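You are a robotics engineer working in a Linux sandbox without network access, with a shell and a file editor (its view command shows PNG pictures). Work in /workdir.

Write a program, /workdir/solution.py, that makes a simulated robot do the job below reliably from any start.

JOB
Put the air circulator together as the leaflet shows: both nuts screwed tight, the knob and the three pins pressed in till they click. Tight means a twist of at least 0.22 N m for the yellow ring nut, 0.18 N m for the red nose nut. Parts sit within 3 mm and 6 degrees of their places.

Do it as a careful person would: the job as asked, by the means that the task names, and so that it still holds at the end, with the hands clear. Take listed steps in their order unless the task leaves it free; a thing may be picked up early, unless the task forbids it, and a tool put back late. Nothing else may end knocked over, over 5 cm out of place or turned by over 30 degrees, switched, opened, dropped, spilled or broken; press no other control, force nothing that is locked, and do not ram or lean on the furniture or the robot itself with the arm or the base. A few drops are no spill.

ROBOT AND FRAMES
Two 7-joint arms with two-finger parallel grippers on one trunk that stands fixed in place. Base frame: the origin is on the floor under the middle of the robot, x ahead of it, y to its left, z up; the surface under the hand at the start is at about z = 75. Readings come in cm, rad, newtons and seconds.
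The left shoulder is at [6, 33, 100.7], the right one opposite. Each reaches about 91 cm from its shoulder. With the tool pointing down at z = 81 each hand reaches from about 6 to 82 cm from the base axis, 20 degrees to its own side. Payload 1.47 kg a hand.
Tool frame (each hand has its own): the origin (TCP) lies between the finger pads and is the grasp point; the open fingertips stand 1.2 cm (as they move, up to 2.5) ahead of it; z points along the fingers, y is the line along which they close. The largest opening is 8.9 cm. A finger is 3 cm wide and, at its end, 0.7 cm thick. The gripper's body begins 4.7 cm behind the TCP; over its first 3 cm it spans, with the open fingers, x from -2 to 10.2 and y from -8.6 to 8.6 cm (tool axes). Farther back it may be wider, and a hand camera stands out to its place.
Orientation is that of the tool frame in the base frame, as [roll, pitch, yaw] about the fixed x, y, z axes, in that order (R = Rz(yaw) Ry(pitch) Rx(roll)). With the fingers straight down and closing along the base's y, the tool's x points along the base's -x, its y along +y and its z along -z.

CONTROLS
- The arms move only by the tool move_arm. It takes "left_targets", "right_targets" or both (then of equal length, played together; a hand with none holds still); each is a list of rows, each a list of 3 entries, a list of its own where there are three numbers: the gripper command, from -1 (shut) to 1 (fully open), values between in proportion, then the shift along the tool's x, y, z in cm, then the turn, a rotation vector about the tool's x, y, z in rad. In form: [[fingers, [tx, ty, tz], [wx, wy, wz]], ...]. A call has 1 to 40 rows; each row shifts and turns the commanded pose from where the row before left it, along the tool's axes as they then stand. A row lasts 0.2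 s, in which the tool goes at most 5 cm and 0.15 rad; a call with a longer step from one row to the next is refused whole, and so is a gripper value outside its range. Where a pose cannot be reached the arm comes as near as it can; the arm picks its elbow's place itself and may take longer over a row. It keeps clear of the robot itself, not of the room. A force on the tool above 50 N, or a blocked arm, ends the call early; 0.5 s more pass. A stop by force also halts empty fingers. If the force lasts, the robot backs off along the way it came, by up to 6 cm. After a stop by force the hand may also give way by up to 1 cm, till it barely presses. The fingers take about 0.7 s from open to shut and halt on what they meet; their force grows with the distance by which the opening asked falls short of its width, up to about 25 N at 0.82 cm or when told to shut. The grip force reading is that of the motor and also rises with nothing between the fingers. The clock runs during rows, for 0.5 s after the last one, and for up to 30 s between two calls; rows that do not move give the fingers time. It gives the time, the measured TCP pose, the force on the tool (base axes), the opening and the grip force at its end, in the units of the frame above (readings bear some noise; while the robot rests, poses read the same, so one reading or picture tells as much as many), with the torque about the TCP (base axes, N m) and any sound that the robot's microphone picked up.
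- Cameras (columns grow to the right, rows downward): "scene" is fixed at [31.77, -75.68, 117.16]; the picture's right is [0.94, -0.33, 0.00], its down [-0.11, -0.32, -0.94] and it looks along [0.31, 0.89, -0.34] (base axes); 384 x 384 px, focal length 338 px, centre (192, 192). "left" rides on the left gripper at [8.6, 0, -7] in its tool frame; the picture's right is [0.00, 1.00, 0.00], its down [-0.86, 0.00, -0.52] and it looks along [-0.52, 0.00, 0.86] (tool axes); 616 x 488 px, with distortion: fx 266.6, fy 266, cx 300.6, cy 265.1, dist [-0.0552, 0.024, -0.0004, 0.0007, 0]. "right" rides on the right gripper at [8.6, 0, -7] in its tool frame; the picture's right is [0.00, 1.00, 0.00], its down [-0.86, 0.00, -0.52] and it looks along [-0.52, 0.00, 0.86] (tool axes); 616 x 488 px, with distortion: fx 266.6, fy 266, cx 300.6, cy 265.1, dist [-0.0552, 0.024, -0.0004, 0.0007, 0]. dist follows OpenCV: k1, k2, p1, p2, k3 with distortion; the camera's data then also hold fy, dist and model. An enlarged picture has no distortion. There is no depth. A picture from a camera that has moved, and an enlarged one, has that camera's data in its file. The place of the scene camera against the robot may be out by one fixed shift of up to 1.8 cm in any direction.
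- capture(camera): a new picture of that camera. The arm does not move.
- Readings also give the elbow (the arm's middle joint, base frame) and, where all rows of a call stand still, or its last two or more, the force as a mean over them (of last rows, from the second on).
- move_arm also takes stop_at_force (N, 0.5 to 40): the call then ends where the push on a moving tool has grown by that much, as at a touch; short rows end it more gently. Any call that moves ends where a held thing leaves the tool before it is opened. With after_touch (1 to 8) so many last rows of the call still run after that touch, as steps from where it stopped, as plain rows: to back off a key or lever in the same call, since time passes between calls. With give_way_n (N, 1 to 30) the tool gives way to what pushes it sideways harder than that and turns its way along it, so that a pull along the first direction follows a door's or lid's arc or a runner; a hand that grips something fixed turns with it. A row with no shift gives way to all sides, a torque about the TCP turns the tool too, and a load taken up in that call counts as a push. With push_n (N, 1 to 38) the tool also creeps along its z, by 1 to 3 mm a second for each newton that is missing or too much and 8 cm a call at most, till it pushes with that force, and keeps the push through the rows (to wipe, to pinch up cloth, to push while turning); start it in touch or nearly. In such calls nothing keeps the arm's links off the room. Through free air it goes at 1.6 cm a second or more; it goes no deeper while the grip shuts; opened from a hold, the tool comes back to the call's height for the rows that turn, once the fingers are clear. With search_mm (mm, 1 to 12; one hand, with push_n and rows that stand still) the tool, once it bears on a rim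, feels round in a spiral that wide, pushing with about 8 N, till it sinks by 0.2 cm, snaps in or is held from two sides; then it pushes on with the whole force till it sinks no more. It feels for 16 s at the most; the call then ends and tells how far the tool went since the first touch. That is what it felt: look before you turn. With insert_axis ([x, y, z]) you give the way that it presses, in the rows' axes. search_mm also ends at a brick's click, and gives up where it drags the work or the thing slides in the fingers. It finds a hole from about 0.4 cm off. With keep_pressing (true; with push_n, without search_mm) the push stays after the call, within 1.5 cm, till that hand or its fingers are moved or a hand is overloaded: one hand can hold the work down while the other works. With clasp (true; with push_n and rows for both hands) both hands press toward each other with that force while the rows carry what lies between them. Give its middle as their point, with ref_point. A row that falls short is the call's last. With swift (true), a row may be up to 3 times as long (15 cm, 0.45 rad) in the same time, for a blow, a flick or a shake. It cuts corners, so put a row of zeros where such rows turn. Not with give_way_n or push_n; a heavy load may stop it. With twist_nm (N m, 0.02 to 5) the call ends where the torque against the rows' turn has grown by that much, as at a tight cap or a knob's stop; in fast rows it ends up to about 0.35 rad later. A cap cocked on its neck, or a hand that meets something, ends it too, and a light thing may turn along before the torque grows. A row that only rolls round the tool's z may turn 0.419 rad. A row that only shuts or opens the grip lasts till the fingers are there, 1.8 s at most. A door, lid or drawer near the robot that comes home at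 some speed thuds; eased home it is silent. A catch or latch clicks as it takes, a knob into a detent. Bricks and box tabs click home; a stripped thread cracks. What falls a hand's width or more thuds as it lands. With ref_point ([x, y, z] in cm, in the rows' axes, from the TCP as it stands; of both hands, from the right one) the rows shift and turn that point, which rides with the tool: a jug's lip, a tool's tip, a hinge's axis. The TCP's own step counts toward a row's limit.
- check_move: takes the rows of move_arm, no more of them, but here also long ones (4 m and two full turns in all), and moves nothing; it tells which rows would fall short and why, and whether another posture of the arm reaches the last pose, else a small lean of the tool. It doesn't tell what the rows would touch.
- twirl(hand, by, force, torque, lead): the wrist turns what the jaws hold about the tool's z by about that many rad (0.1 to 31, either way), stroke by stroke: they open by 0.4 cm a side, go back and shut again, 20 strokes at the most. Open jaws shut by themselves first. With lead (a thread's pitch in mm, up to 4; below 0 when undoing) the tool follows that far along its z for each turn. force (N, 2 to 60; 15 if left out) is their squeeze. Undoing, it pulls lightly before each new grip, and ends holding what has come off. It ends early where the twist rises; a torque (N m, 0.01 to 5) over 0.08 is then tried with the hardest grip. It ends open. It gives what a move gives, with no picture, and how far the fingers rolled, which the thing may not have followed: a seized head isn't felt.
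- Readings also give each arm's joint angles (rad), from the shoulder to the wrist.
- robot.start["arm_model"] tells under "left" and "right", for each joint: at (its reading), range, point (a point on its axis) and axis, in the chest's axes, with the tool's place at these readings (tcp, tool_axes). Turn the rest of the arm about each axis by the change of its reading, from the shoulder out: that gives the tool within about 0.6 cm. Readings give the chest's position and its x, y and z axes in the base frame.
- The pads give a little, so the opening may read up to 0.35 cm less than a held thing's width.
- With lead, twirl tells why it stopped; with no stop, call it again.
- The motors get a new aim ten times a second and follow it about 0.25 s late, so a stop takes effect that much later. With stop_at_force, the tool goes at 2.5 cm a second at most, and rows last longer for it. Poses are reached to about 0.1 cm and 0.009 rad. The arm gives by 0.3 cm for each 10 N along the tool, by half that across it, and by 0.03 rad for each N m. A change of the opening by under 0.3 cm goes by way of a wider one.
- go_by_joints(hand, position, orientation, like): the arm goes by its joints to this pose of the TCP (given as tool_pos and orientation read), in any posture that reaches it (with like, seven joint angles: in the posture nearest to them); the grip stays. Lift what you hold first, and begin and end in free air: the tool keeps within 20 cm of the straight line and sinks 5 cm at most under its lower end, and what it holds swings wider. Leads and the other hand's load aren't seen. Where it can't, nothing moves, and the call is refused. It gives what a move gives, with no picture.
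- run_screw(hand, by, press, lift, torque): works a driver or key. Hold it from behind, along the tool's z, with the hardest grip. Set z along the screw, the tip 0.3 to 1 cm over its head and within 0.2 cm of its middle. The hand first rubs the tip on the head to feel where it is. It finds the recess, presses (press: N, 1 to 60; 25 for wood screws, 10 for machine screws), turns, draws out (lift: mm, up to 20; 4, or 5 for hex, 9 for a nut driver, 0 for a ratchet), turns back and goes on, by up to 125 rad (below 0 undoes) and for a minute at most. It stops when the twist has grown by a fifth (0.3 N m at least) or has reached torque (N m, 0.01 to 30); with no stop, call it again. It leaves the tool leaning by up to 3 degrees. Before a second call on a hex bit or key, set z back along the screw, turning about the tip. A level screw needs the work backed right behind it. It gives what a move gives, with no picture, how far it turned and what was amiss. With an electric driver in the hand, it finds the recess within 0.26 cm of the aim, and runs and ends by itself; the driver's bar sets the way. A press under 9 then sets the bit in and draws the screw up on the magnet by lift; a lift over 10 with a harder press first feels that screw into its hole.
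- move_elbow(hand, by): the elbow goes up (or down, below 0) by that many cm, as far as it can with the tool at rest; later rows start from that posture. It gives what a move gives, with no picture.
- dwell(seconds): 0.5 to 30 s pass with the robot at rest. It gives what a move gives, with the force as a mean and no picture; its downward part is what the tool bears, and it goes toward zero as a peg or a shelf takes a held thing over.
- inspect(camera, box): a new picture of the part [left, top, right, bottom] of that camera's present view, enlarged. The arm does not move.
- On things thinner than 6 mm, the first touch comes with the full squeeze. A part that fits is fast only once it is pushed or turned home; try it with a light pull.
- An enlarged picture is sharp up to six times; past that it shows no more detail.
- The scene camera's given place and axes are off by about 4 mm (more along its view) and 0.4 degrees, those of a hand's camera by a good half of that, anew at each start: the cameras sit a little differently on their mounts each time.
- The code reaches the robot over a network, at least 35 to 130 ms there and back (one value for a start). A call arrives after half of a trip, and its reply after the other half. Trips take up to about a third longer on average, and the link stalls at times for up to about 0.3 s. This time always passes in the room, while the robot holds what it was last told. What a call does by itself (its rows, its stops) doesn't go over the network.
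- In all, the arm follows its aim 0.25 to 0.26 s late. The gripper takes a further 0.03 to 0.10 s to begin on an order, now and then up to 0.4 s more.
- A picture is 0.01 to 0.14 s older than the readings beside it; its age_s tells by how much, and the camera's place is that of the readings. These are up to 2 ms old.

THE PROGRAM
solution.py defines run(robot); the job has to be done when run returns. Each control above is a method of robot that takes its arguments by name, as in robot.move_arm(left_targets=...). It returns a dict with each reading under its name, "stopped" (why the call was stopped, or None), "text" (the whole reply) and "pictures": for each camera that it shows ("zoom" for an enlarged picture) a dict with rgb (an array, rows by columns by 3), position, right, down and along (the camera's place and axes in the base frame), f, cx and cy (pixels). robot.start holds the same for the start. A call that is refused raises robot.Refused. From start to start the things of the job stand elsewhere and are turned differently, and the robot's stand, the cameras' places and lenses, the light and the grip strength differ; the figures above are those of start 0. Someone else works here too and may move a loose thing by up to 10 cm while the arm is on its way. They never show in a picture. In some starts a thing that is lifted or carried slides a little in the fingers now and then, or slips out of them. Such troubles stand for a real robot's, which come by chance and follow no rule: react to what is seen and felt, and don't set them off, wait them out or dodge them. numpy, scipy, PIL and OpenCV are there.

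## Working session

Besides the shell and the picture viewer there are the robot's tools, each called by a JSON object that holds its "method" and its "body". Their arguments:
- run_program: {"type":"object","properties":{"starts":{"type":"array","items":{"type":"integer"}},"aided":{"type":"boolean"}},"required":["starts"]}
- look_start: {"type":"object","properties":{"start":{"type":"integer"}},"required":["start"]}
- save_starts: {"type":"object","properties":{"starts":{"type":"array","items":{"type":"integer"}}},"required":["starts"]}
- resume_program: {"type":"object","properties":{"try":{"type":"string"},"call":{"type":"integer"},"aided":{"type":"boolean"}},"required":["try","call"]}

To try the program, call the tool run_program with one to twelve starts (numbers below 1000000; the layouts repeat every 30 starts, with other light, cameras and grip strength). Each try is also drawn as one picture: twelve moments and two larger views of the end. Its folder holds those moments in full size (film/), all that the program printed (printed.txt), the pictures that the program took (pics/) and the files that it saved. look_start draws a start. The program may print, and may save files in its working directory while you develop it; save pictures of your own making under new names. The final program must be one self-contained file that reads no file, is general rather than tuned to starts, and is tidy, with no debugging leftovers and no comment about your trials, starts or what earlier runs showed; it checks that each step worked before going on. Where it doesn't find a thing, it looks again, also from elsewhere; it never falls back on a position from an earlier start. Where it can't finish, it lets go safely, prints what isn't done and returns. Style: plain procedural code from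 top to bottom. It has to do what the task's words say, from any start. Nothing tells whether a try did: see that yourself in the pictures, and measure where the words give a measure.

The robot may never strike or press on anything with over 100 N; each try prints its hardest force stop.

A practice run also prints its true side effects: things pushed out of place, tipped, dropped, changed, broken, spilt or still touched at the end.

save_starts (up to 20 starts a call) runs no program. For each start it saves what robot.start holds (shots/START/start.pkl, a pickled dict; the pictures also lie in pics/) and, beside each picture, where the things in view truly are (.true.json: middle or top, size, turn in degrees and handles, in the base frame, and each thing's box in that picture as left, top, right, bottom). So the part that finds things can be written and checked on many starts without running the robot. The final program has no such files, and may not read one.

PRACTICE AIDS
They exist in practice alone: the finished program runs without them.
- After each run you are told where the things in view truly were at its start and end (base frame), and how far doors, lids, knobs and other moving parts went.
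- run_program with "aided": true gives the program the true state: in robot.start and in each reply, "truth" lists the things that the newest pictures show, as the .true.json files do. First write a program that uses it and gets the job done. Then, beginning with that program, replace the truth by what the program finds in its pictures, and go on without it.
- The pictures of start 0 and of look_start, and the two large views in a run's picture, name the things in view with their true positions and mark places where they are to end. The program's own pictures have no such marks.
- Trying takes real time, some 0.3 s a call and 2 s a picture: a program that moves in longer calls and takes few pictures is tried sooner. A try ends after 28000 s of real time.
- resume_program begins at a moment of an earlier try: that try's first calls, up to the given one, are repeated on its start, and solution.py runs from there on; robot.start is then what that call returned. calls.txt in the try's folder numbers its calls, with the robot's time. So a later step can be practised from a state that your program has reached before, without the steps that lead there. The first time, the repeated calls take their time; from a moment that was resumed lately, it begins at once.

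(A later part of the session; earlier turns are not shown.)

```bash
cd /workdir && sed -n 860,1400p dev/main.py
```

```text
    if name == 'pin':
        lower = carry(rear, EARS[ear])
        upper = min(carry(front, EARS), key=lambda hole: norm(hole - lower))
        between = upper if fitted('pin') else (upper + lower) / 2
        return np.r_[between[:2], upper[2] + height], UPRIGHT
    if name == 'front guard':
        return rear[0] + height * UP, yawed(heading(rear[1]))
    return carry(world['base'], height * UP + STEM * (name == 'knob')), world['base'][1]


def free_spot(name):
    """A clear place on the board, if possible within easy reach of both hands."""
    points = np.insert(GRID, 2, 0, axis=2)
    room = np.min([distance for distance, top in obstacles(points) if top > world['level'] + 0.1], 0)
    room = np.minimum(room, distance_from(1 - world['mat']) + 0.3 * PARTS[name]['size'] + 2) - PARTS[name]['size']
    far = np.maximum(span('left', points), span('right', points))
    score = np.minimum(room, 8) - 5 * np.maximum(3 - room, 0) - 0.25 * np.maximum(far - 60, 0)
    return np.r_[GRID[np.unravel_index(score.argmax(), score.shape)], world['level']], UPRIGHT


# ---------------------------------------------------------------- choosing a grip

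def grip_at(corner, lean, width):
    """The tool pose that has the lowest corner of the fingertips at this point."""
    R = leaning(0, lean)
    return np.array(corner, float) - R @ [np.copysign(1.5, -lean - 1e-9), 0, fingertip(width)], R


def grips_for(name):
    """Tool poses in the frame of the part, by spin and by kind of grip, with a cost for each."""
    part = PARTS[name]
    grips, costs = [], []
    for lean in np.radians([0, 15, 22, 30, 38, 46, 55, -15, -25, -35, -45]):
        sin, cos = abs(np.sin(lean)), np.cos(lean)
        for floor in part['floors']:
            for inset in (0.35, 0.6, 1, 1.5, 1.8, 2.4):
                low = max(floor + inset * sin / cos, part['band'][0])
                high = min(part['band'][1], floor + (3 - inset * cos) / (sin + 1e-9))
                rise = (low + high) / 2 - floor
                across, deep = inset * cos + rise * sin, rise * cos - inset * sin
                if high - low > 0.6:
                    for rim in {-part.get('rim', 0), part.get('rim', 0)}:
                        grips.append(grip_at((np.copysign(inset, -lean - 1e-9), rim, floor), lean, part['width']))
                        costs.append(0.7 / (high - low) + 0.3 / min(across, 3 - across, deep)
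                                     + 0.15 * abs(across - 1.5) + 1.2 * abs(lean) + 0.4 * (lean < 0))
    grips = compose((ZERO, yawed(SPINS)[:, None]), [np.array(column) for column in zip(*grips)])
    costs = np.tile(costs, (len(SPINS), 1))
    if 'rim' in part:
        between_ears = np.cos(3 * np.arctan2(grips[0][..., 1], grips[0][..., 0])) < -0.95
        costs[~between_ears] = np.inf
    return grips, costs


def plan_move(name, pose, seat, every, daring):
    """The hand, the grip and the turned seat that best take the part from its pose to the seat, or None.

    The seat may be turned by any multiple of every steps of SPINS. With daring, the choice is partly by chance.
    """
    part = PARTS[name]
    grips, costs = grips_for(name)
    turns = np.arange(0, len(SPINS), every)
    best, plan = np.inf, None
    for hand in SIDES:
        take = awkwardness(hand, compose(pose, grips), gripper(part['width'] + 1.8), 4)
        put = awkwardness(hand, compose(seat, grips), gripper(part['width'] + 0.9), part['hover'])
        put = np.array([np.roll(put, -k, 0) for k in turns])
        total = costs + take + put.min(0) + daring * world['chance'].random(costs.shape)
        k = np.unravel_index(total.argmin(), total.shape)
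        if total[k] < best:
            turned = seat[0], seat[1] @ yawed(SPINS[turns[put.argmin(0)[k]]])
            best, plan = total[k], (hand, (grips[0][k], grips[1][k]), turned)
    return plan


# ---------------------------------------------------------------- handling a part

def load_of(name, held):
    size = PARTS[name]['size']
    return [(*carry(held, size * UP), size)]


def measure_in_hand(hand, name, held):
    """The pose of the part in the tool frame, in case it slid, or None if it isn't seen there."""
    pose = compose(tool(hand), held)
    size = PARTS[name]['size']
    view = close_view(hand, carry(pose, MODELS[name]['middle'] * UP), 3 if name == 'impeller' else size + 1.4)
    side = pose[1].T @ tool(hand)[1][:, 1]
    square = yawed(np.arctan2(-side[0], side[1]) * (name not in GUARDS))
    spread = [0.25, 0.25, 0.25, 0.06, 0.06, 0.03] if name in GUARDS else [0.2, 0.03, 0.2, 0.015, 0.05, 0]
    for wide in (1, 3):
        (p, R), score = fit(name, (pose[0], pose[1] @ square), [view], wide * np.array(spread), 0.6 * wide)
        if score > 0.4:
            R, sight = R @ square.T, unit(p - view['eye'])
            if name not in GUARDS and norm(p - pose[0]) < 0.4 and norm(rotvec(R @ pose[1].T)) < 0.07:
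                # It hasn't slid, so the grip tells its distance and tilt better than one picture does.
                p, R = p - 0.7 * sight * ((p - pose[0]) @ sight), turn(rotvec(R @ pose[1].T) / 2) @ pose[1]
            return compose(inverse(tool(hand)), (p, R))
    return None


def pick_up(hand, name, pose, grip):
    """Takes the part and lifts it a little; gives its pose in the tool frame, or None with the hand empty and clear."""
    part = PARTS[name]
    p, R = compose(pose, grip)
    away = 3.5 * unit(UP - R[2, 1] * R[:, 1])
    make_way(hand)
    set_fingers(hand, part['width'] + 1.8)
    if not travel(hand, (p + away, R)):
        return None
    view = close_view(hand, carry(pose, MODELS[name]['middle'] * UP), 3 if name == 'impeller' else part['size'] + 1.4)
    seen, score = fit(name, pose, [view], [0.15, 0.15, 0.02, 0.003, 0.003, 0.005 * (name in GUARDS)], 0.5)
    if score < 0.35:
        return None
    pose = np.r_[seen[0][:2], pose[0][2]], pose[1]
    goal = compose(pose, grip)
    if settle(hand, (goal[0] + away, R), within=0.15) and settle(hand, goal, within=0.1):
        work_fingers(hand, 0)
        if holds(hand, part['width']):
            held = inverse(grip)[0] + [1, 0, 1] * (carry(inverse(tool(hand)), pose[0]) - inverse(grip)[0]), grip[1].T
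            if feel(hand, 1.5 * UP, 9) and holds(hand, part['width']):
                return held
    let_go(hand, part['width'] + 1.8, away)
    return None


def let_go(hand, width, away):
    work_fingers(hand, width)
    feel(hand, away, 12)


def press(hand, force, search):
    down = (-tool(hand)[1].T @ UP).tolist()
    options = dict(search_mm=search) if search else {}
    play(hand, [(ZERO, ZERO)] * 5, push_n=force, insert_axis=down, **options)


def bring_over(hand, name, held, seat, hover):
    """Carries the part to that height over the seat and measures it there; gives its pose in the hand, or None."""
    if not travel(hand, compose(raised(seat, hover), inverse(held)), load_of(name, held)):
        return None
    return measure_in_hand(hand, name, held) if holds(hand, PARTS[name]['width']) else None


def height_over(hand, held, seat):
    return carry(tool(hand), held[0])[2] - seat[0][2]


def insert(hand, name, held, seat):
    """Fits the held part to its seat by touch. Tells whether it went home; if not, it is lifted clear again."""
    part = PARTS[name]
    for attempt in range(3):
        held = bring_over(hand, name, held, seat, part['hover'])
        if not held:
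            return False
        world['clicks'] = 0
        aim = seat[0] + np.r_[world['chance'].normal(size=2) * 0.1 * (attempt > 0), 0], seat[1]
        touched = not (settle(hand, compose(raised(aim, part['entry'] + 0.35), inverse(held)), held[0])
                       and feel(hand, -(height_over(hand, held, seat) + 0.7) * UP, 3))
        for search in part['searches'] if touched else ():
            left = height_over(hand, held, seat)
            if left < part['entry'] + 0.3 and (left > 0.25 or 'snaps' in part and not world['clicks']):
                press(hand, part['push'], 0 if world['clicks'] else search)
        left = height_over(hand, held, seat)
        if touched and holds(hand, part['width']) and left < (0.6 if world['clicks'] else 0.3):
            return True
        feel(hand, (part['hover'] - left) * UP, 12)
    return False


def set_down(hand, name, held, spot):
    """Stands the held part on a clear spot of the board and leaves it there."""
    part = PARTS[name]
    cost = awkwardness(hand, compose((spot[0], yawed(SPINS)), inverse(held)), gripper(part['width'] + 0.9), 4)
    spot = spot[0], yawed(SPINS[cost.argmin()]) if np.isfinite(cost.min()) else compose(tool(hand), held)[1]
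    if holds(hand, part['width']):
        held = bring_over(hand, name, held, spot, 3) or held
    if holds(hand, part['width']):
        settle(hand, compose(raised(spot, 0.6), inverse(held)), held[0], within=0.2)
        feel(hand, -(height_over(hand, held, spot) + 1.5) * UP, 2)
    let_go(hand, part['width'] + 1.8, 4 * UP)


def move_aside(name, pose, daring):
    """Stands a part upright on a clear spot, where either hand can take it."""
    spot = free_spot(name)
    plan = plan_move(name, pose, spot, 1, daring)
    if plan:
        hand, grip, _ = plan
        held = pick_up(hand, name, pose, grip)
        if held:
            set_down(hand, name, held, spot)


def tighten(name, seat):
    """Screws the nut down if it is seen to sit on its thread; tells whether it reached its twist."""
    part = PARTS[name]
    hand = nearest_hand(seat[0])
    grip = (part['floors'][0] + 0.1 + fingertip(part['width'])) * UP
    R = leaning(bearing(hand, seat[0]), 0)
    make_way(hand)
    set_fingers(hand, part['width'] + 1.8)
    if not travel(hand, (seat[0] + grip + 3 * UP, R)):
        return False
    view = close_view(hand, seat[0] + UP, part['size'] + 1.4)
    (p, upright), score = fit(name, seat, [view], [0.08, 0.08, 0.3, 0.05, 0.05, 0], 0.9)
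    if score < 0.35 or tilt(upright) > 0.12 or p[2] > seat[0][2] + 0.4:
        return False
    p, tight = np.r_[(p + seat[0])[:2] / 2, min(p[2], seat[0][2])] + grip, False
    if settle(hand, (p, R)):
        for _ in range(6):
            why = call('twirl', hand=hand, by=31, force=15, lead=1.25, torque=part['twist'])['stopped'] or ''
            set_fingers(hand, float(reading(hand, 'grip_width')))
            (_, _, z), R = tool(hand)
            tight = 'torque asked for' in why
            if tight or 'nothing' in why or z < seat[0][2] + grip[2] - part['thread'] - 0.4:
                break
            settle(hand, (np.r_[p[:2], z], leaning(heading(R), 0)), within=0.08)
    let_go(hand, part['width'] + 2.2, 2.5 * UP)
    return tight


def draw_fan_nearer():
    """Pulls the base by its tongue as far as a hand needs to stand upright over the shaft."""
    base = world['base']
    hand = nearest_hand(base[0])
    shifts = np.outer(np.arange(0, 4.3, 0.1), -base[1][:, 0])
    shift = shifts[np.argmin(abs(span(hand, base[0] + shifts) - UPRIGHT_REACH + 0.3))]
    if span(hand, base[0]) < UPRIGHT_REACH + 0.3:
        return True
    for name, point in list(world['loose']):
        if any(np.hypot(x - point[0], y - point[1]) < outer + PARTS[name]['size'] + 0.7 and PARTS[name]['size'] < 3
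               for x, y, _, outer, _ in fan_tubes((base[0] + shift, base[1]))):
            pose, score = measure_part(name, point)
            if score > 0.45:
                world['loose'] = [thing for thing in world['loose'] if thing[1] is not point]
                move_aside(name, levelled(name, pose), 0)
                chart_parts(survey([]))
    leans = np.radians([0, 15, 25, 35])
    grips = [compose(base, compose((STEM, yawed(spin)), grip_at((-1.5 * np.cos(lean) ** 4, 0, 0.4), lean, 6.4)))
             for spin in (0, np.pi) for lean in leans]
    p, R = (np.array(column) for column in zip(*grips))
    cost = awkwardness(hand, (p, R), gripper(8.9), 4) + np.tile(leans, 2)
    goal = grips[cost.argmin()]
    make_way(hand)
    set_fingers(hand, 8.9)
    if np.isfinite(cost.min()) and travel(hand, raised(goal, 3.5)):
        if settle(hand, goal, within=0.15):
            work_fingers(hand, 0)
            if holds(hand, 6.45):
                glide(hand, [(goal[0] + shift + 0.5 * unit(shift), goal[1])], step=0.4)
                moved = tool(hand)[0] - goal[0]
                world['base'] = base[0] + moved * [1, 1, 0], base[1]
        let_go(hand, 8.9, 4 * UP)
    return look_at_fan() is not None


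# ---------------------------------------------------------------- the job

def inspect_seat(name, ear, firm):
    """Gives the pose of the part on its seat, or None if it isn't there, and whether it sits. If so, it is noted."""
    part = PARTS[name]
    ball = seat_of(name, ear)[0] + MODELS[name]['middle'] * UP, min(part['size'], 2.3) + 2
    views = view_fan(False) if name in GUARDS else look_at_fan(ball)
    if not views:
        return None, False
    seat = raised(seat_of(name, ear), -part.get('thread', 0))
    spread = [0.3, 0.3, 0.4, 0.04, 0.04, 0.04] if name in GUARDS else [0.15, 0.15, 0.5, 0.08, 0.08, 0]
    (p, R), score = fit(name, seat, views[-1], spread, 1.2)
    if score < 0.4:
        if name in GUARDS:
            look_at_fan()
        return None, False
    sits = (firm and abs(p[2] - seat[0][2]) < (0.5 if 'snaps' in part else 0.33) and norm((p - seat[0])[:2]) < 0.5
            and tilt(R) < (0.025 if name in GUARDS else 0.12)
            and abs(heading(seat[1].T @ R)) < (0.025 if name == 'front guard' else 0.06))
    if sits:
        if name == 'rear guard':
            world['base'] = np.r_[p[:2], world['level']], world['base'][1]
        world['fitted'].append((name, compose(inverse(world['base']), (np.r_[p[:2], seat[0][2]], yawed(heading(R))))))
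    return (p, R), sits


def take_to_seat(name, ear, pose, attempt):
    """Takes the part from this pose to its seat and lets it go there; tells whether it was ever on its way."""
    part = PARTS[name]
    every = len(SPINS) // 3 if name in GUARDS else 1
    plan = plan_move(name, pose, seat_of(name, ear), every, 0.4 * max(attempt - 1, 0))
    if not plan:
        move_aside(name, pose, 0.4 * attempt)
        return False
    hand, grip, seat = plan
    held = pick_up(hand, name, pose, grip)
    if not held:
        return False
    if insert(hand, name, held, seat):
        let_go(hand, part['width'] + 0.9, part['hover'] * UP)
    else:
        set_down(hand, name, held, free_spot(name))
    return True


def fit_part(name, ear):
    """One step of the leaflet; tells whether the part is seen to sit."""
    nut = 'twist' in PARTS[name]
    pose, brought, threaded = None, False, False
    for attempt in range(7):
        seat = seat_of(name, ear)
        pose = pose or find_part(name, seat[0], attempt)
        if pose and not threaded:
            brought |= take_to_seat(name, ear, pose, attempt)
        pose = None
        if brought:
            world['loose'].append((name, seat[0]))
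            pose, sits = inspect_seat(name, ear, not nut or tighten(name, seat))
            world['loose'] = [thing for thing in world['loose'] if thing[1] is not seat[0]]
            if sits:
                return True
            threaded = nut and pose is not None and tilt(pose[1]) < 0.12 and pose[0][2] < seat[0][2] + 0.3
    return False


def get_bearings():
    """Rests both arms, calibrates their cameras and finds the board and the base; tells whether that worked."""
    for hand in SIDES:
        take_rest_posture(hand)
    views = survey(SURVEY)
    for hand in SIDES:
        calibrate(hand, [view for view in views if view['hand'] == hand])
    for again in (False, True):
        views += survey(SECOND_SURVEY) if again else []
        base = chart_room(views) and chart_base(views)
        if base:
            world['base'] = base
            chart_parts(views)
            return look_at_fan() is not None
    return False


def run(robot):
    start = robot.start
    world.clear()
    world.update({
        'robot': robot, 'readings': start, 'chance': np.random.default_rng(0),
        'shoulders': {hand: np.add(start['chest position'], start['arm_model'][hand]['point'][0]) for hand in SIDES},
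        'fingers': dict.fromkeys(SIDES, 1.), 'mount error': dict.fromkeys(SIDES, ZERO), 'cameras': {}, 'green': {},
        'level': 75 + BOARD_THICKNESS, 'clicks': 0, 'loose': [], 'fitted': [], 'to do': list(STEPS)})
    ready = get_bearings()
    while ready and world['to do'] and fit_part(*world['to do'][0]):
        name, _ = world['to do'].pop(0)
        if name == 'knob':
            ready = draw_fan_nearer()
    if 'base' in world:
        park(*SIDES)
    if world['to do']:
        print('Not fitted:', ', '.join(name for name, _ in world['to do']))
    else:
        print('The air circulator is assembled.')
```

```bash
cd /workdir && cat dev/build.sh && cat dev/dbg.py && cat dev/lg && cat dev/sm && cat dev/fits.py && ls runs | tail -30
```

```text
#!/bin/bash
# build.sh [stop_after] [resume pickle] [extra hook file]
cd /workdir
{ cat dev/main.py dev/dbg.py; echo "STOP_AFTER = ${1:-99}"; echo "RESUME = '${2}'"; [ -n "$3" ] && cat $3; } > solution.py
python3 -c "import ast;ast.parse(open('solution.py').read())"


# ======== development hooks ========
import os, pickle, time, sys
np.set_printoptions(precision=2, suppress=True, linewidth=200)
_D = dict(n=0, calls=0, truth={}, best=0)
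_KEY = {'speed knob':'knob','nose':'nose nut','ring nut':'ring nut','push pin':'pin','impeller':'impeller','rear':'rear guard','black front':'front guard','circulator base':'base'}
def _log(*a, loud=False):
    t = ' '.join(str(x) for x in a)
    with open('log.txt', 'a') as f: f.write('%4d %6.1f ' % (_D['calls'], world['readings']['t']) + t + '\n')
    if loud: print(t)
def _true(t):
    k = [v for n, v in _KEY.items() if n in t['name']]
    if not k or 'foot_top_z' not in t: return None
    k = k[0]; a = np.radians(t['yaw'] + 90); off = {'rear guard':1.1,'front guard':1.1,'impeller':.45,'base':-2.4}.get(k, 0)
    return k, np.array([t['centre'][0]-off*np.cos(a), t['centre'][1]-off*np.sin(a), t['foot_top_z'][0]]), t['yaw']+90, t['tilt']
def _why(t):
    t = t.split('; the commanded pose')[0].replace('the force on the tool changed by as much as was asked', 'TOUCH').replace('stopped in row ', 'STOP').replace(' (left hand)', '').replace(' (right hand)', '')
    return t[:200]
_call = call
def call(control, **k):
    r = _call(control, **k); _D['calls'] += 1
    if 'text' not in r: _log('REFUSED', control, r['stopped'], loud=True)
    if r.get('truth'): _D['truth'] = [x for x in map(_true, r['truth']) if x]
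    if 'left_tool_pos' in r and control not in ('capture', 'inspect'):
        h = k.get('hand') or ('left' if 'left_targets' in k else 'right')
        extra = [l[:200].replace(' hand out of reach, approached as far as the arm can', ' SHORT').replace('tool went since the first touch', 'went') for l in r['text'].split('\n') if not l.startswith(('left_','right_','chest','t:','left joints','right joints','stopped','stops so far'))]
        opts = {a: b for a, b in k.items() if a in ('stop_at_force','push_n','search_mm','torque')}
        _log('    ', control[:5], h[0], len(k.get(h+'_targets', [])), ' '.join('%s=%s' % (a[:4], b) for a, b in opts.items()), np.array(r[h+'_tool_pos']), 'F', np.array(r[h+'_ft_force']), 'w', r[h+'_grip_width'], 'J' + ','.join('%.1f' % j for j in r[h+'_joint angles']), _why(r['stopped'] or ''), *extra)
    return r
def _pack(v):
    return dict({k: v[k] for k in ('eye','axes','lens','tool','hand') if k in v}, png=cv2.imencode('.png', v['rgb'])[1], hidden=cv2.imencode('.png', v['hidden'])[1])
def _record(kind, name, start, views, spread, reach, res):
    if name == 'fingers': _log('fingers', res[0][0], round(res[1], 2)); return
    (p, R), sc = res; _D['n'] += 1; who = sys._getframe(2).f_code.co_name
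    tr = [t for t in _D['truth'] if t[0] == ('base' if name == 'shaft' else name)]
    tr = min(tr, key=lambda t: norm(t[1]-p)) if tr else None
    mid = p + PARTS[name]['height']/2*R[:,2]*[1,1,0] if name in PARTS else p
    _log('  fit#%d' % _D['n'], who, name, 'score %.2f' % sc, p, 'moved', p-start[0], 'tilt %.1f' % np.degrees(tilt(R)), 'yaw %.1f' % np.degrees(heading(R)),
         ('| err %s yaw %.0f tilt %.0f' % (mid-tr[1], tr[2], tr[3])) if tr else '')
    os.makedirs('fits', exist_ok=True)
    pickle.dump(dict(who=who, name=name, start=start, views=[_pack(v) for v in views], spread=spread, reach=reach, result=res, truth=tr), open('fits/%03d.pkl' % _D['n'], 'wb'))
_fit, _best = fit, best_fit
def fit(name, pose, views, spread, reach):
    res = _fit(name, pose, views, spread, reach)
    if not _D['best']: _record('fit', name, pose, views, spread, reach, res)
    return res
def best_fit(name, middle, rotations, views, spread, reach):
    _D['best'] = 1; res = _best(name, middle, rotations, views, spread, reach); _D['best'] = 0
    _record('best', name, (middle - MODELS[name]['middle']*UP, UPRIGHT), views, spread, reach, res); return res
def _short(x):
    if isinstance(x, tuple) and len(x) == 2 and isinstance(x[0], np.ndarray): return str(x[0])
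    if isinstance(x, tuple): return '(' + ', '.join(_short(y) for y in x) + ')'
    if isinstance(x, (list, dict)): return '..'
    return str(x)
def _trace(fn, loud=False):
    f = globals()[fn]
    def g(*a):
        _log('>', fn, *[_short(x) for x in a]); r = f(*a); _log('<', fn, _short(r)); return r
    globals()[fn] = g
for _f in ('pick_up','insert','set_down','move_aside','tighten','draw_fan_nearer','inspect_seat','find_part','look_at_fan'): _trace(_f)
_chart = chart_parts
def chart_parts(views):
    r = _chart(views); _log('  chart', ' '.join(k[:3] + ':' + ','.join('%.0f/%.0f=%.2f' % (p[0], p[1], s) for p, s in v) for k, v in r.items())); return r
_plan = plan_move
def plan_move(name, pose, seat, every, daring):
    r = _plan(name, pose, seat, every, daring); _D['plans'] = _D.get('plans', 0) + 1
    if r:
        h, g, s = r; a, b = compose(pose, g), compose(s, g); lean = np.arcsin(g[1][2,0])
        _D['plan'] = '%s%+.0f' % (h[0].upper(), np.degrees(lean))
        _log('  plan', name, _D['plan'], 'grip', g[0], 'roll %.1f>%.1f stretch %.0f>%.0f' % (swing_and_roll(h,a)[1], swing_and_roll(h,b)[1], stretch(h,a), stretch(h,b)))
    else: _log('  plan', name, 'NONE')
    return r
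_fit_part = fit_part
def fit_part(name, ear):
    if len(STEPS) - len(world['to do']) >= STOP_AFTER: return False
    pickle.dump({k: v for k, v in world.items() if k not in ('robot','readings')}, open('world_%d.pkl' % _D['calls'], 'wb'))
    _D['plans'] = 0; _log('=====', name, ear); r = _fit_part(name, ear)
    _log('=====', name[:5], 'ok' if r else 'FAILED', _D.get('plan'), 'x%d' % _D['plans'] if _D['plans'] != 1 else '', loud=not r or _D['plans'] != 1); return r
_bearings = get_bearings
def get_bearings():
    if not RESUME: return _bearings()
    world.update(pickle.load(open(RESUME, 'rb'))); _D['calls'] = int(RESUME.split('_')[-1][:-4]); return True
#!/bin/bash
# lg run [all]: the log without the plain moves
f=/workdir/runs/$1/log.txt
if [ -z "$2" ]; then grep -v -E "^ *[0-9]+ +[0-9.]+ +(move_|go_by).*J[-0-9.,]+ *$" $f | grep -v -E "[<>] (look_at_fan|find_part)|> (inspect_seat|pick_up|insert)" | sed -E 's/ +/ /g; s/\[ /[/g; s/ \]/]/g' | cut -c1-${W:-210}
else awk -v a=$2 -v b=${3:-99999} '$1>=a && $1<=b' $f | sed -E 's/ +/ /g; s/\[ /[/g; s/ \]/]/g' | cut -c1-${W:-230}; fi
#!/bin/bash
# sm run: only what is unusual
W=260 /workdir/dev/lg $1 | python3 -c "
import sys,re
for l in sys.stdin:
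    l=re.sub(r'moved \[[^]]*\] |J[-0-9.,]+ | yaw -?[0-9]+ tilt',' ',l.rstrip()); keep=False
    m=re.search(r'fit#.* score ([0-9.]+)',l)
    if m:
        e=re.search(r'err \[([^]]*)\]',l); e=[abs(float(x)) for x in e[1].split()] if e else [0]
        keep=float(m[1])<.5 or max(e)>.27
    elif re.search(r'=====.*(FAILED| x[0-9])|SHORT|heard: (pop|thud|cra)|< (insert|tighten) False|< pick_up None|set_down|move_aside|NONE|False\)|twirl.*(hard|nothing)|force|blocked|left the tool|gave up|plan.*[LR][-+][1-9]|stop=(5|9|12).*STOP|sear=',l): keep=True
    if keep: print(re.sub(' +',' ',l).replace('it sank and bears again, or is held from two sides','SANK')[:${W:-200}])
"
import sys; sys.path.insert(0,'/workdir/dev')
from offline import *
import glob
def unpack(v):
    rgb=cv2.imdecode(v['png'],1); return dict(v,rgb=rgb,tones=m.tones(rgb),hidden=cv2.imdecode(v['hidden'],0))
def get(path):
    f=pickle.load(open(path,'rb')); f['views']=[unpack(v) for v in f['views']]; f['path']=path; return f
def fitfile(run,n): return get('/workdir/runs/%s/fits/%03d.pkl'%(run,int(n)))
def allfits(pattern,name=None,who=None):
    for p in sorted(glob.glob('/workdir/runs/%s/fits/*.pkl'%pattern)):
        f=pickle.load(open(p,'rb'))
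        if (name is None or f['name']==name) and (who is None or f['who']==who): yield get(p)
def crop(v,name,pose,im,margin=1.25,size=488):
    u=m.project(v,m.outline(m.MODELS[name],pose,dict(v,hidden=v['hidden']*0))[:,:3])
    if len(u)==0: return im
    c=(u.max(0)+u.min(0))/2; r=max((u.max(0)-u.min(0)).max()/2*margin,30)
    s=size/2/r; return cv2.warpAffine(im,np.array([[s,0,size/2-s*c[0]],[0,s,size/2-s*c[1]]]),(size,size),flags=cv2.INTER_CUBIC)
if __name__=='__main__':
    ims=[]; a=sys.argv[1:]; zoom=a[0]=='-z'; a=a[zoom:]
    for x in a:
        if not x.isdigit(): run=x; continue
        f=fitfile(run,x)
        for v in f['views']:
            im=draw(v,f['name'],f['result'][0]); ims.append(crop(v,f['name'],f['result'][0],im,2) if zoom else im)
    n=len(ims); cols=2 if n<=4 else 3 if n<=9 else 4
    show(ims,'/tmp/a.png',cols,min(1,1300/cols/ims[0].shape[1]))
016_start0
016_start1
016_start16
016_start2
017_start1
017_start12
017_start6
017_start9
018_start0
018_start13
018_start14
018_start7
019_start0
019_start12
020_start0
020_start13
020_start16
020_start7
021_start1
021_start12
021_start16
021_start6
022_start11
022_start14
022_start18
022_start2
022_start3
022_start4
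022_start8
022_start9
```

```bash
cd /workdir && dev/lg 022_start9 | head -120
```

```text
 14 17.8 fingers [-0.11 0.02 -0.2] 0.94
 14 17.8 fingers [0.13 -0.11 -0.06] 0.94
 14 17.8 chart imp:50/34=1.09 rea:66/45=0.78 fro:64/-21=0.86,85/32=0.23,44/59=0.21 rin:52/54=1.00 nos:48/-26=0.95 kno:44/-5=0.91 pin:62/-5=0.86,45/-18=0.80,44/-25=0.73
 18 30.4 fit#1 track_fan base score 0.68 [61.71 15.61 75.79] moved [-0.04 0.09 -0.11] tilt 0.0 yaw -0.3 | err [0.01 -0.09 -0.11] yaw 0 tilt 0
 18 30.4 ===== knob 0
 21 36.7 chart imp:50/34=1.09 rea:65/46=0.84,67/-28=0.19 fro:64/-21=0.81,81/25=0.30,80/3=0.16 rin:52/54=0.78 nos:48/-26=0.94 kno:44/-5=0.81,78/46=0.25 pin:45/-18=0.81,62/-5=0.81,44/-25=0.64
 25 47.4 fit#2 measure_part knob score 0.77 [44.28 -5.25 75.84] moved [0.06 -0.09 -0.06] tilt 0.9 yaw -0.0 | err [-0.03 0.06 -0.06] yaw 189 tilt 0
 25 47.4 plan knob L+0 grip [0.64 -0.64 3.11] roll -0.0>-0.4 stretch 48>40
 29 61.5 fit#3 pick_up knob score 0.74 [44.15 -5.23 75.91] moved [-0.12 0.02 0.01] tilt 0.0 yaw -0.0 | err [-0.15 0.07 0.01] yaw 189 tilt 0
 34 67.8 < pick_up [-0.9 -0. 3.11]
 36 70.5 fit#4 measure_in_hand knob score 0.74 [49.4 15.46 80.96] moved [0. -0.05 -0.02] tilt 0.2 yaw 134.7 | err [-0.1 0.07 -0.04] yaw 189 tilt 0
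 40 74.8 move_ l 6 stop=3 [50.14 15.04 82.02] F [0.2 0. 0.5] w 2.68 J0.3,0.2,0.1,2.2,-0.0,0.7,-0.4 STOP3: TOUCH
 41 79.5 move_ l 5 push=24 sear=4 [50.11 15.15 80.75] F [2.1 -0.9 -2.9] w 2.68 J0.3,0.3,0.1,2.2,-0.1,0.7,-0.4 STOP5: it sank and bears again, or is held from two sides the left went: [-0.06, 0.12, -1.22] heard:
 41 79.5 < insert True
 49 89.8 fit#5 track_fan base score 0.64 [61.7 15.77 75.81] moved [-0. 0.15 -0.09] tilt 0.0 yaw -0.4 | err [0. 0.07 -0.09] yaw 0 tilt 0
 49 89.8 fit#6 inspect_seat knob score 0.78 [49.6 15.78 78.1] moved [0.07 -0.08 0.2] tilt 0.8 yaw -0.4 | err [0.11 -0.01 0.2] yaw 192 tilt 0
 49 89.8 < inspect_seat ([49.6 15.78 78.1], True)
 49 89.8 ===== knob ok L+0 
 49 89.8 > draw_fan_nearer
 49 89.8 < draw_fan_nearer True
 49 89.8 ===== rear guard 0
 53 98.7 chart imp:50/34=1.09 rea:65/46=0.84,67/-29=0.17 fro:64/-21=0.81,81/25=0.30,80/3=0.16 rin:52/54=0.82 nos:48/-26=0.94 pin:45/-18=0.87,62/-5=0.83,44/-25=0.67
 57 110.3 fit#7 measure_part rear guard score 0.84 [66.39 45.72 75.85] moved [0.96 0.2 -0.05] tilt 0.3 yaw -0.5 | err [0.1 0.03 -0.05] yaw 0 tilt 0
 57 110.3 plan rear guard L+0 grip [4.41 -7.64 5.78] roll 0.4>-1.2 stretch 58>45
 59 119.9 fit#8 pick_up rear guard score 0.76 [66.42 45.55 75.89] moved [0.03 -0.17 -0.01] tilt 0.1 yaw -0.5 | err [0.13 -0.15 -0.01] yaw 0 tilt 0
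 63 125.3 < pick_up [0.05 -8.82 5.85]
 65 131.5 fit#9 measure_in_hand rear guard score 0.61 [61.73 15.77 92.9] moved [-0.19 0. -0.22] tilt 0.9 yaw -120.8 | err [-0.2 0.12 0.1] yaw 239 tilt 1
 69 137.8 move_ l 7 stop=3 [53. 15.92 92.01] F [0.5 0.4 -1.] w 0.37 J-2.2,-0.2,2.5,2.0,0.1,1.0,-1.3 STOP4: TOUCH
 72 142.7 fit#10 measure_in_hand rear guard score 0.64 [61.71 15.72 93.14] moved [0.02 -0.01 0.01] tilt 0.2 yaw -120.7 | err [-0.17 0.08 -0.06] yaw 239 tilt 0
 74 147.4 move_ l 7 stop=3 [53.03 15.84 92.08] F [0. 0.1 1.] w 0.37 J-2.2,-0.2,2.5,2.0,0.1,1.0,-1.3 STOP4: TOUCH
 77 152.3 fit#11 measure_in_hand rear guard score 0.60 [61.7 15.68 93.17] moved [-0.02 -0.02 0.06] tilt 0.2 yaw -120.7 | err [-0.16 0.15 -0.03] yaw 239 tilt 0
 84 160.8 move_ l 7 stop=3 [53.06 15.99 92.12] F [0.2 -0.6 -0.4] w 0.32 J-2.2,-0.2,2.5,2.0,0.1,1.0,-1.3 STOP4: TOUCH
 85 165.0 < insert False
 85 165.0 > set_down left rear guard [0.05 -8.82 5.85] [68.75 46.25 75.9]
 87 169.6 fit#12 measure_in_hand rear guard score 0.61 [68.65 46.22 78.61] moved [0.08 -0.16 -0.26] tilt 0.9 yaw -30.6 | err [0. -0.11 0.11] yaw -31 tilt 1
 89 172.8 move_ l 6 stop=2 [68.89 37.46 81.78] F [-0.3 0.2 -0.9] w 0.32 J-2.6,-0.9,2.3,1.5,0.7,1.1,-0.4 STOP4: TOUCH
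 91 176.5 < set_down None
 95 185.3 fit#13 inspect_seat rear guard score 0.10 [61.77 15.74 84.92] moved [0.07 -0.02 0.02] tilt 0.7 yaw -0.3 | err [-7.19 -30.58 9.02] yaw -30 tilt 0
 99 194.0 fit#14 track_fan base score 0.55 [61.65 15.68 75.79] moved [-0.05 -0.09 -0.11] tilt 0.0 yaw -0.4 | err [-0.05 -0.02 -0.11] yaw 0 tilt 0
 99 194.0 < inspect_seat (None, False)
 103 204.2 chart imp:50/34=1.09 rea:68/46=0.86,67/-28=0.18 fro:64/-21=0.81,81/26=0.30,80/4=0.16 rin:52/54=0.84 nos:48/-26=0.93 pin:62/-5=0.84,45/-18=0.81,44/-25=0.71
 107 211.9 fit#15 measure_part rear guard score 0.82 [68.91 46.2 75.82] moved [0.82 0.06 -0.08] tilt 0.5 yaw -30.2 | err [-0.02 -0.14 -0.08] yaw -30 tilt 0
 107 211.9 plan rear guard L+0 grip [4.41 -7.64 5.78] roll -0.1>-1.2 stretch 56>45
 109 220.2 fit#16 pick_up rear guard score 0.77 [68.97 46.15 75.89] moved [0.05 -0.06 -0.01] tilt 0.0 yaw -30.2 | err [0.02 -0.2 -0.01] yaw -30 tilt 0
 113 225.8 < pick_up [0.16 -8.82 5.88]
 115 230.5 fit#17 measure_in_hand rear guard score 0.62 [61.28 16. 92.97] moved [-0.18 0.16 -0.18] tilt 1.0 yaw -121.0 | err [-0.17 0.12 0.07] yaw 239 tilt 1
 118 236.2 move_ l 7 stop=3 [52.87 15.82 91.96] F [0.4 1. -0.6] w 0.36 J0.4,0.1,-0.1,2.0,0.0,1.0,-1.2 STOP5: TOUCH
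 121 241.1 fit#18 measure_in_hand rear guard score 0.64 [61.64 15.66 93.14] moved [-0.01 -0. 0.04] tilt 0.2 yaw -120.8 | err [-0.13 0.11 -0.06] yaw 239 tilt 0
 126 248.2 move_ l 7 stop=3 [52.97 15.88 91.97] F [0.2 0.5 -0.2] w 0.36 J0.4,0.1,-0.0,2.0,0.0,1.0,-1.2 STOP5: TOUCH
 129 253.1 fit#19 measure_in_hand rear guard score 0.63 [61.62 15.58 92.97] moved [0.02 0. -0.01] tilt 0.3 yaw -120.7 | err [-0.13 0.14 -0.03] yaw 239 tilt 0
 131 257.9 move_ l 7 stop=3 [52.86 15.69 91.99] F [-0.3 -0.3 -0.3] w 0.36 J0.4,0.1,-0.0,2.0,0.0,1.0,-1.2 STOP4: TOUCH
 132 262.0 < insert False
 132 262.0 > set_down left rear guard [0.16 -8.82 5.88] [68.75 46.25 75.9]
 134 267.1 fit#20 measure_in_hand rear guard score 0.63 [68.71 46.13 78.78] moved [-0.08 -0.14 -0.18] tilt 1.5 yaw -30.6 | err [0.01 -0.11 0.18] yaw -31 tilt 1
 137 271.8 move_ l 6 stop=2 [68.59 37.51 81.7] F [-0.3 -0.2 0.3] w 0.36 J0.2,0.7,-0.3,1.5,0.2,0.9,-0.2 STOP4: TOUCH
 139 275.5 < set_down None
 143 283.5 fit#21 inspect_seat rear guard score 0.11 [61.64 15.79 85.06] moved [-0.01 0.12 0.16] tilt 0.7 yaw 0.4 | err [-7.13 -30.57 9.16] yaw -30 tilt 0
 147 290.4 fit#22 track_fan base score 0.55 [61.66 15.68 75.82] moved [0.01 0.01 -0.08] tilt 0.0 yaw -1.0 | err [-0.04 -0.02 -0.08] yaw 0 tilt 0
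 147 290.4 < inspect_seat (None, False)
 150 295.3 chart imp:50/34=1.09 rea:68/46=0.86,67/-29=0.18 fro:64/-21=0.81,81/26=0.31,80/3=0.17 rin:52/54=0.88 nos:48/-26=0.93 pin:45/-18=0.81,62/-5=0.81,44/-25=0.71
 154 302.7 fit#23 measure_part rear guard score 0.82 [68.72 46.22 75.83] moved [0.83 0.04 -0.07] tilt 0.4 yaw -30.6 | err [-0.02 -0.13 -0.07] yaw -30 tilt 0
 154 302.7 plan rear guard L+0 grip [4.15 -7.79 5.78] roll -0.1>-1.2 stretch 55>45
 156 310.6 fit#24 pick_up rear guard score 0.75 [68.74 46.21 75.89] moved [0.02 -0. -0.01] tilt 0.0 yaw -30.6 | err [-0.01 -0.14 -0.01] yaw -30 tilt 0
 160 315.9 < pick_up [0.41 -8.82 5.74]
 162 320.5 fit#25 measure_in_hand rear guard score 0.49 [61.35 16.07 92.73] moved [-0.25 0.3 -0.12] tilt 0.7 yaw -121.2 | err [-0.22 0.13 0.13] yaw 237 tilt 1
 168 328.1 move_ l 7 stop=3 [52.98 16.03 91.87] F [-0.1 -0.1 -0.6] w 0.29 J-0.4,0.2,0.8,2.0,-0.2,1.0,-1.1 STOP4: TOUCH
 171 333.0 fit#26 measure_in_hand rear guard score 0.50 [61.7 15.73 93.07] moved [0.1 0.01 0.01] tilt 0.5 yaw -121.1 | err [-0.2 0.09 -0.03] yaw 237 tilt 0
 179 342.2 move_ l 7 stop=3 [52.92 15.96 91.83] F [-1.2 0.8 0.4] w 0.29 J-0.4,0.2,0.8,2.0,-0.2,1.0,-1.1 STOP4: TOUCH
 182 347.1 fit#27 measure_in_hand rear guard score 0.50 [61.65 15.64 92.96] moved [-0.06 0.01 -0.02] tilt 0.3 yaw -120.9 | err [-0.23 0.12 0.06] yaw 237 tilt 0
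 185 352.5 move_ l 7 stop=3 [53.07 16. 91.91] F [-1.7 0.6 0.6] w 0.29 J-0.4,0.2,0.8,2.0,-0.2,1.0,-1.1 STOP4: TOUCH
 186 356.7 < insert False
 186 356.7 > set_down left rear guard [0.41 -8.82 5.74] [68.75 46.25 75.9]
 188 362.1 fit#28 measure_in_hand rear guard score 0.50 [68.53 46.06 78.72] moved [-0.22 -0.16 -0.1] tilt 0.8 yaw -30.5 | err [-0.02 -0.12 0.12] yaw -33 tilt 1
 190 365.2 move_ l 6 stop=2 [68.52 37.46 81.57] F [-0.4 1. 0.] w 0.29 J-0.3,0.7,0.3,1.5,-0.3,1.0,0.1 STOP4: TOUCH
 192 368.9 < set_down None
 196 376.9 fit#29 inspect_seat rear guard score 0.11 [61.67 15.8 85.04] moved [0.01 0.12 0.14] tilt 0.2 yaw -1.1 | err [-7. -30.58 9.14] yaw -32 tilt 0
 200 385.6 fit#30 track_fan base score 0.67 [61.77 15.65 75.75] moved [0.11 -0.03 -0.15] tilt 0.0 yaw -0.4 | err [0.07 -0.05 -0.15] yaw 0 tilt 0
 200 385.6 < inspect_seat (None, False)
 203 390.4 chart imp:50/34=1.09 rea:68/46=0.86,67/-29=0.18 fro:64/-21=0.80,81/24=0.29,80/3=0.17 rin:52/54=0.80 nos:48/-26=0.93 pin:45/-18=0.84,62/-5=0.81,44/-25=0.71
 207 398.1 fit#31 measure_part rear guard score 0.82 [68.65 46.19 75.82] moved [0.85 0.02 -0.08] tilt 0.5 yaw -32.2 | err [-0. -0.18 -0.08] yaw -32 tilt 0
 207 398.1 plan rear guard L+0 grip [4.15 -7.79 5.78] roll -0.1>-1.2 stretch 55>45
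 209 407.9 fit#32 pick_up rear guard score 0.80 [68.68 46.2 75.89] moved [0.03 0.01 -0.01] tilt 0.1 yaw -32.2 | err [0.01 -0.18 -0.01] yaw -32 tilt 0
 214 414.1 < pick_up [0.27 -8.82 5.72]
 216 418.2 fit#33 measure_in_hand rear guard score 0.56 [61.48 15.75 92.84] moved [-0.18 0.28 -0.18] tilt 0.5 yaw -119.7 | err [-0.15 0.1 0.04] yaw 240 tilt 1
 219 423.7 move_ l 7 stop=3 [53.02 15.88 91.99] F [-0.2 0.1 -0.5] w 0.37 J0.5,0.1,-0.1,2.0,0.0,1.0,-1.3 STOP4: TOUCH
 222 428.6 fit#34 measure_in_hand rear guard score 0.60 [61.72 15.73 93.17] moved [-0.01 0.04 -0.03] tilt 0.2 yaw -120.1 | err [-0.14 0.19 -0.03] yaw 240 tilt 1
 225 434.2 move_ l 7 stop=3 [53.34 15.7 92.12] F [-0.3 0.2 0.6] w 0.23 J0.4,0.2,-0.1,2.0,0.0,1.0,-1.2 STOP4: TOUCH
 227 439.1 < insert False
 227 439.1 > set_down left rear guard [0.27 -8.82 5.72] [68.75 46.25 75.9]
 229 443.0 < set_down None
 233 451.8 fit#35 inspect_seat rear guard score 0.80 [61.74 15.68 84.8] moved [-0.02 0.03 -0.1] tilt 0.3 yaw -0.8 | err [-0.01 -0.06 -0.1] yaw 239 tilt 0
 233 451.8 < inspect_seat ([61.74 15.68 84.8], True)
 233 451.8 ===== rear ok L+0 x4
 233 451.8 ===== ring nut 0
 236 455.6 chart imp:50/34=1.10 fro:64/-21=0.81,81/26=0.32,80/1=0.18 rin:52/54=0.80 nos:48/-26=0.93 pin:62/-4=0.96,45/-18=0.84,44/-25=0.72
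 240 466.5 fit#36 measure_part ring nut score 0.73 [52.24 53.93 75.87] moved [0.09 -0.04 -0.03] tilt 0.9 yaw -0.0 | err [0.04 -0.05 -0.03] yaw 151 tilt 0
 240 466.5 plan ring nut L+0 grip [0.35 -0.35 2.56] roll -1.2>0.0 stretch 43>53
 242 472.4 fit#37 pick_up ring nut score 0.87 [52.05 54.08 75.93] moved [-0.19 0.14 0.03] tilt 0.1 yaw -0.0 | err [-0.15 0.07 0.03] yaw 151 tilt 0
 246 478.3 < pick_up [-0.46 0. 2.62]
 248 483.2 fit#38 measure_in_hand ring nut score 0.80 [61.7 15.71 93.03] moved [-0.01 -0.04 -0.01] tilt 0.7 yaw 164.5 | err [-0.09 0.01 0.03] yaw 182 tilt 0
 255 491.7 move_ l 4 stop=3 [62.24 15.63 88.84] F [0.1 0.5 0.5] w 4.29 J-0.4,0.6,0.9,1.6,-0.5,1.1,0.4 STOP4: TOUCH
 256 509.0 move_ l 5 push=8 sear=4 [62.17 15.59 88.5] F [1. 1. 9.6] w 4.24 J-0.4,0.6,0.8,1.6,-0.5,1.1,0.4 the left went: [-0.03, 0.03, -0.02]
 256 509.0 < insert True
 258 514.8 > tighten ring nut [61.74 15.68 85.9]
 260 516.5 fit#39 tighten ring nut score 0.77 [61.65 15.66 86.01] moved [-0.1 -0.02 0.11] tilt 0.4 yaw -0.4 | err [-0.06 -0.03 0.11] yaw 189 tilt 0
 263 583.9 twirl l 0 torq=0.33 [61.68 15.68 88.26] F [-0.3 0.2 0.7] w 6.35 J-0.3,0.6,0.8,1.7,-0.5,1.1,-3.0 fingers rolled: 19.024 strokes: 7
 264 644.6 twirl l 0 torq=0.33 [61.7 15.67 88.04] F [0.6 -0.2 0.5] w 6.35 J-0.2,0.6,0.7,1.7,-0.4,1.0,-2.9 fingers rolled: 15.533 strokes: 6
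 265 677.6 twirl l 0 torq=0.33 [61.69 15.64 87.96] F [0.2 -0.2 -0.5] w 6.35 J0.1,0.5,0.2,1.7,-0.1,1.0,-0.3 the twist at the wrist rose to the torque asked for fingers rolled: 3.386 strokes: 4
 267 680.8 < tighten True
 273 687.6 fit#40 track_fan rear guard score 0.74 [61.77 15.73 84.83] moved [0.02 0.05 -0.07] tilt 0.1 yaw -0.8 | err [-0.1 -0.01 -0.07] yaw 239 tilt 0
 273 687.6 fit#41 inspect_seat ring nut score 0.69 [61.7 15.73 85.14] moved [-0.06 0. -0.06] tilt 1.9 yaw -0.3 | err [0.01 0.02 -0.06] yaw 162 tilt 0
 273 687.6 < inspect_seat ([61.7 15.73 85.14], True)
 273 687.6 ===== ring ok L+0 
 273 687.6 ===== impeller 0
 276 693.4 chart imp:50/34=1.09 fro:64/-21=0.81,82/27=0.29 nos:48/-26=0.93 pin:62/-4=0.93,45/-18=0.81,44/-25=0.66
 280 702.9 fit#42 measure_part impeller score 0.88 [50.36 34.63 76.02] moved [0.21 0.68 0.12] tilt 2.4 yaw -0.1 | err [0.11 -0.11 0.12] yaw 0 tilt 0
 280 702.9 plan impeller L+0 grip [0. 0. 4.2] roll -0.0>0.0 stretch 37>53
 282 707.6 fit#43 pick_up impeller score 0.70 [50.27 34.71 75.89] moved [-0.09 0.08 -0.01] tilt 0.0 yaw -0.1 | err [0.02 -0.09 -0.01] yaw 0 tilt 0
 286 713.2 < pick_up [-0. 0. 4.2]
 288 716.7 fit#44 measure_in_hand impeller score 0.70 [61.8 15.58 92.88] moved [-0.07 -0.03 -0.15] tilt 0.4 yaw 164.8 | err [-0.07 -0.09 -0.02] yaw -21 tilt 0
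```

```bash
cd /workdir && grep -l "left the tool" runs/*/log.txt; grep -h "left the tool" runs/*/log.txt | cut -c1-200; ls runs/022_start9 runs/022_start9/pics | head -60; sed -n 60,72p runs/022_start9/calls.txt | cut -c1-200
```

```text
runs/022_start14/log.txt
 110  241.3      move_ l 7  [54.41 10.8  84.02] F [0.  1.6 1.7] w 0.0 J-0.3,0.5,0.9,1.9,-0.5,0.9,-0.0 STOP1: the held thing left the tool
runs/022_start9:
calls.txt
film
film.png
fits
log.txt
pics
printed.txt
solution.py
world_18.pkl
world_233.pkl
world_273.pkl
world_300.pkl
world_49.pkl

runs/022_start9/pics:
000_left.json
000_left.png
000_right.json
000_right.png
000_scene.json
000_scene.png
005_left.json
005_left.png
007_left.json
007_left.png
009_left.json
009_left.png
012_right.json
012_right.png
014_right.json
014_right.png
016_right.json
016_right.png
020_zoom.json
020_zoom.png
022_zoom.json
022_zoom.png
025_left.json
025_left.png
026_right.json
026_right.png
029_zoom.json
029_zoom.png
031_zoom.json
031_zoom.png
037_zoom.json
037_zoom.png
045_zoom.json
045_zoom.png
057_zoom.json
057_zoom.png
058_zoom.json
058_zoom.png
060_zoom.json
060_zoom.png
061_zoom.json
061_zoom.png
065_left.json
065_left.png
60 120.9 s move_arm
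61 123.0 s move_arm
62 124.0 s move_arm
63 125.3 s move_arm
64 131.5 s move_arm
65 131.6 s inspect
66 134.9 s move_arm
67 135.7 s move_arm
68 136.4 s move_arm
69 137.8 s move_arm
70 142.0 s move_arm
71 142.7 s move_arm
72 142.8 s inspect
```

```bash
cd /workdir && dev/sm 022_start4 | head -30; echo; dev/sm 022_start8 | head -30; python3 dev/fits.py 022_start9 9 10
```

```text
 31 60.4 move_ r 13 [57.88 5.62 85.46] F [0.3 -0.3 0.4] w 2.66 right SHORT: row 11 (row 11: joint 1 at its end (1 is at the shoulder); short by 2.2 cm and 0.052 rad)
 32 61.4 move_ r 4 [57.91 5.57 85.47] F [0.9 0.1 -0.1] w 2.66 right SHORT: row 2 (row 2: joint 1 at its end (1 is at the shoulder); short by 2.4 cm and 0.052 rad)
 39 82.4 move_ r 5 push=24 sear=4 [59.26 10.47 80.65] F [1.6 0. -0.8] w 2.66 STOP5: SANK the right went: [0.17, -0.25, -1.37] heard: snap
 92 205.0 < insert False
 92 205.0 > set_down left rear guard [-0.13 -8.82 5.66] [78.25 42.5 75.9]
 98 217.2 < set_down None
 102 231.6 fit#14 inspect_seat rear guard score 0.10 [69.89 11.27 84.76] tilt 0.5 yaw 1.0 | err [-8.38 -31.19 8.86] 0
 106 247.6 < inspect_seat (None, False)
 116 274.8 fit#17 pick_up rear guard score 0.14 [78.29 42.55 75.9] tilt 0.0 yaw 30.2 | err [3.77 5.95 -0.] 0
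 116 274.8 < pick_up None
 120 290.1 fit#18 inspect_seat rear guard score 0.12 [69.8 11.21 84.72] tilt 1.0 yaw 0.7 | err [-4.7 -25.42 8.82] 0
 124 305.9 < inspect_seat (None, False)
 131 317.8 plan rear guard L+15 grip [4.8 7.41 6.09] roll -0.2>-0.3 stretch 57>58
 140 336.0 fit#22 measure_in_hand rear guard score 0.18 [69.63 11.29 93.25] tilt 1.4 yaw 1.1 | err [-0.84 0.55 1.25] 2
 140 336.0 fit#23 measure_in_hand rear guard score 0.73 [70.63 11.01 92.58] tilt 3.1 yaw 6.2 | err [0.08 0.11 0.58] 2
 149 361.7 ===== rear ok L+15 x3
 185 585.3 fit#30 inspect_seat ring nut score 0.63 [69.95 11.2 84.83] tilt 1.6 yaw 1.0 | err [0.03 0. -0.37] 0
 185 585.3 < inspect_seat ([69.95 11.2 84.83], False)
 197 619.7 fit#33 inspect_seat ring nut score 0.63 [69.92 11.16 84.77] tilt 0.9 yaw 1.0 | err [0.01 -0.03 -0.43] 0
 197 619.7 < inspect_seat ([69.92 11.16 84.77], False)
 210 657.1 fit#36 inspect_seat ring nut score 0.62 [69.87 11.18 84.89] tilt 0.6 yaw 1.0 | err [-0.02 -0.02 -0.31] 0
 218 672.5 plan impeller L+15 grip [0.22 0. 4.5] roll 0.1>0.1 stretch 41>55
 260 758.6 move_ l 5 push=8 sear=4 [68.94 11.41 93.55] F [-1.7 0.6 0.4] w 2.89 STOP5: SANK the left went: [-0.08, 0.08, -0.41]
 290 962.0 plan front guard R+30 grip [-0.21 -0.12 6.91] roll 0.4>-0.1 stretch 57>60
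 329 1056.6 move_ l 5 push=18 sear=4 [64.27 20.74 92.83] F [0.5 0.3 0.7] w 1.63 STOP5: SANK the left went: [-0.05, 0.06, -0.62] heard: snap
 345 1090.4 plan pin L+30 grip [-0.3 0.08 4.54] roll 0.5>0.3 stretch 60>59
 359 1124.3 move_ l 5 push=18 sear=4 [79.61 11.18 93.22] F [0. -1.4 0.6] w 1.6 STOP5: SANK the left went: [-0.07, -0.09, -0.54] heard: snap
 391 1183.6 move_ r 5 push=18 sear=4 [64.44 1.69 92.86] F [-0.9 0. 0.4] w 1.61 STOP5: SANK the right went: [0.01, -0.04, -0.52] heard: snap

 25 50.6 plan knob R+15 grip [0.45 0. 3.41] roll -0.1>0.1 stretch 46>56
 40 73.8 move_ r 5 push=24 sear=4 [60.19 11.3 81.36] F [0.9 -1. 0.2] w 2.7 STOP5: SANK the right went: [0.0, -0.19, -0.91] heard: snap
 71 164.4 fit#9 pick_up rear guard score 0.09 [76.49 41.04 75.9] tilt 0.0 yaw -0.0 | err [8.79 -3.7 -0.] 0
 71 164.4 < pick_up None
 88 200.5 move_ l 26 [72.78 37.33 102.26] F [0.4 0.9 -0.8] w 0.33 left SHORT: row 6 (row 6: the arm is stretched; short by 3.5 cm and 0.0 rad)
 89 201.3 move_ l 21 [72.63 37.41 102.62] F [0.3 0.5 -1.3] w 0.33 left SHORT: row 1 (row 1: the arm is stretched; short by 3.0 cm and 0.0 rad)
 90 202.2 move_ l 21 [72.51 37.38 102.78] F [-0.2 0.4 -0.3] w 0.33 left SHORT: row 1 (row 1: the arm is stretched; short by 2.9 cm and 0.0 rad)
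 102 236.1 ===== rear ok L+0 x2
 110 251.9 plan ring nut L+15 grip [0.42 0.24 2.87] roll 0.2>-0.2 stretch 40>55
 155 491.4 fit#20 measure_part impeller score 0.10 [60.51 28.55 76.06] tilt 1.0 yaw -0.1 | err [0.14 -1.47 0.16] 0
 155 491.4 plan impeller L+15 grip [0.11 0.19 4.5] roll 0.1>0.1 stretch 41>56
 223 768.4 plan front guard R+30 grip [-0.23 -0.06 6.91] roll 0.3>-0.3 stretch 58>61
 265 869.0 move_ l 5 push=18 sear=4 [64.4 20.6 92.78] F [-0.3 0.1 -0.9] w 1.59 STOP5: SANK the left went: [-0.06, 0.0, -0.54] heard: snap
 281 902.4 fit#41 measure_part pin score 0.84 [53.99 -6.05 76.14] tilt 1.0 yaw -0.0 | err [-0. -0.32 0.24] 0
 281 902.4 plan pin L+22 grip [0.07 -0.07 4.5] roll -0.1>0.3 stretch 46>63
 297 935.1 move_ l 5 push=18 sear=4 [80.27 11.16 93.17] F [0.8 0.1 -1.1] w 1.59 STOP5: SANK the left went: [-0.02, -0.02, -0.6] heard: snap
 312 964.0 plan pin R+22 grip [-1.89 -0.51 3.6] roll -0.2>0.5 stretch 49>53
 327 988.0 move_ r 5 push=18 sear=4 [63.96 0.51 92.21] F [-0.6 0.8 0.2] w 1.61 STOP5: SANK the right went: [-0.07, -0.13, -0.65] heard: snap
 337 1011.7 fit#50 inspect_seat pin score 0.81 [64.98 2.22 88.96] tilt 4.6 yaw -0.1 | err [0. 0.02 0.36] 2
```

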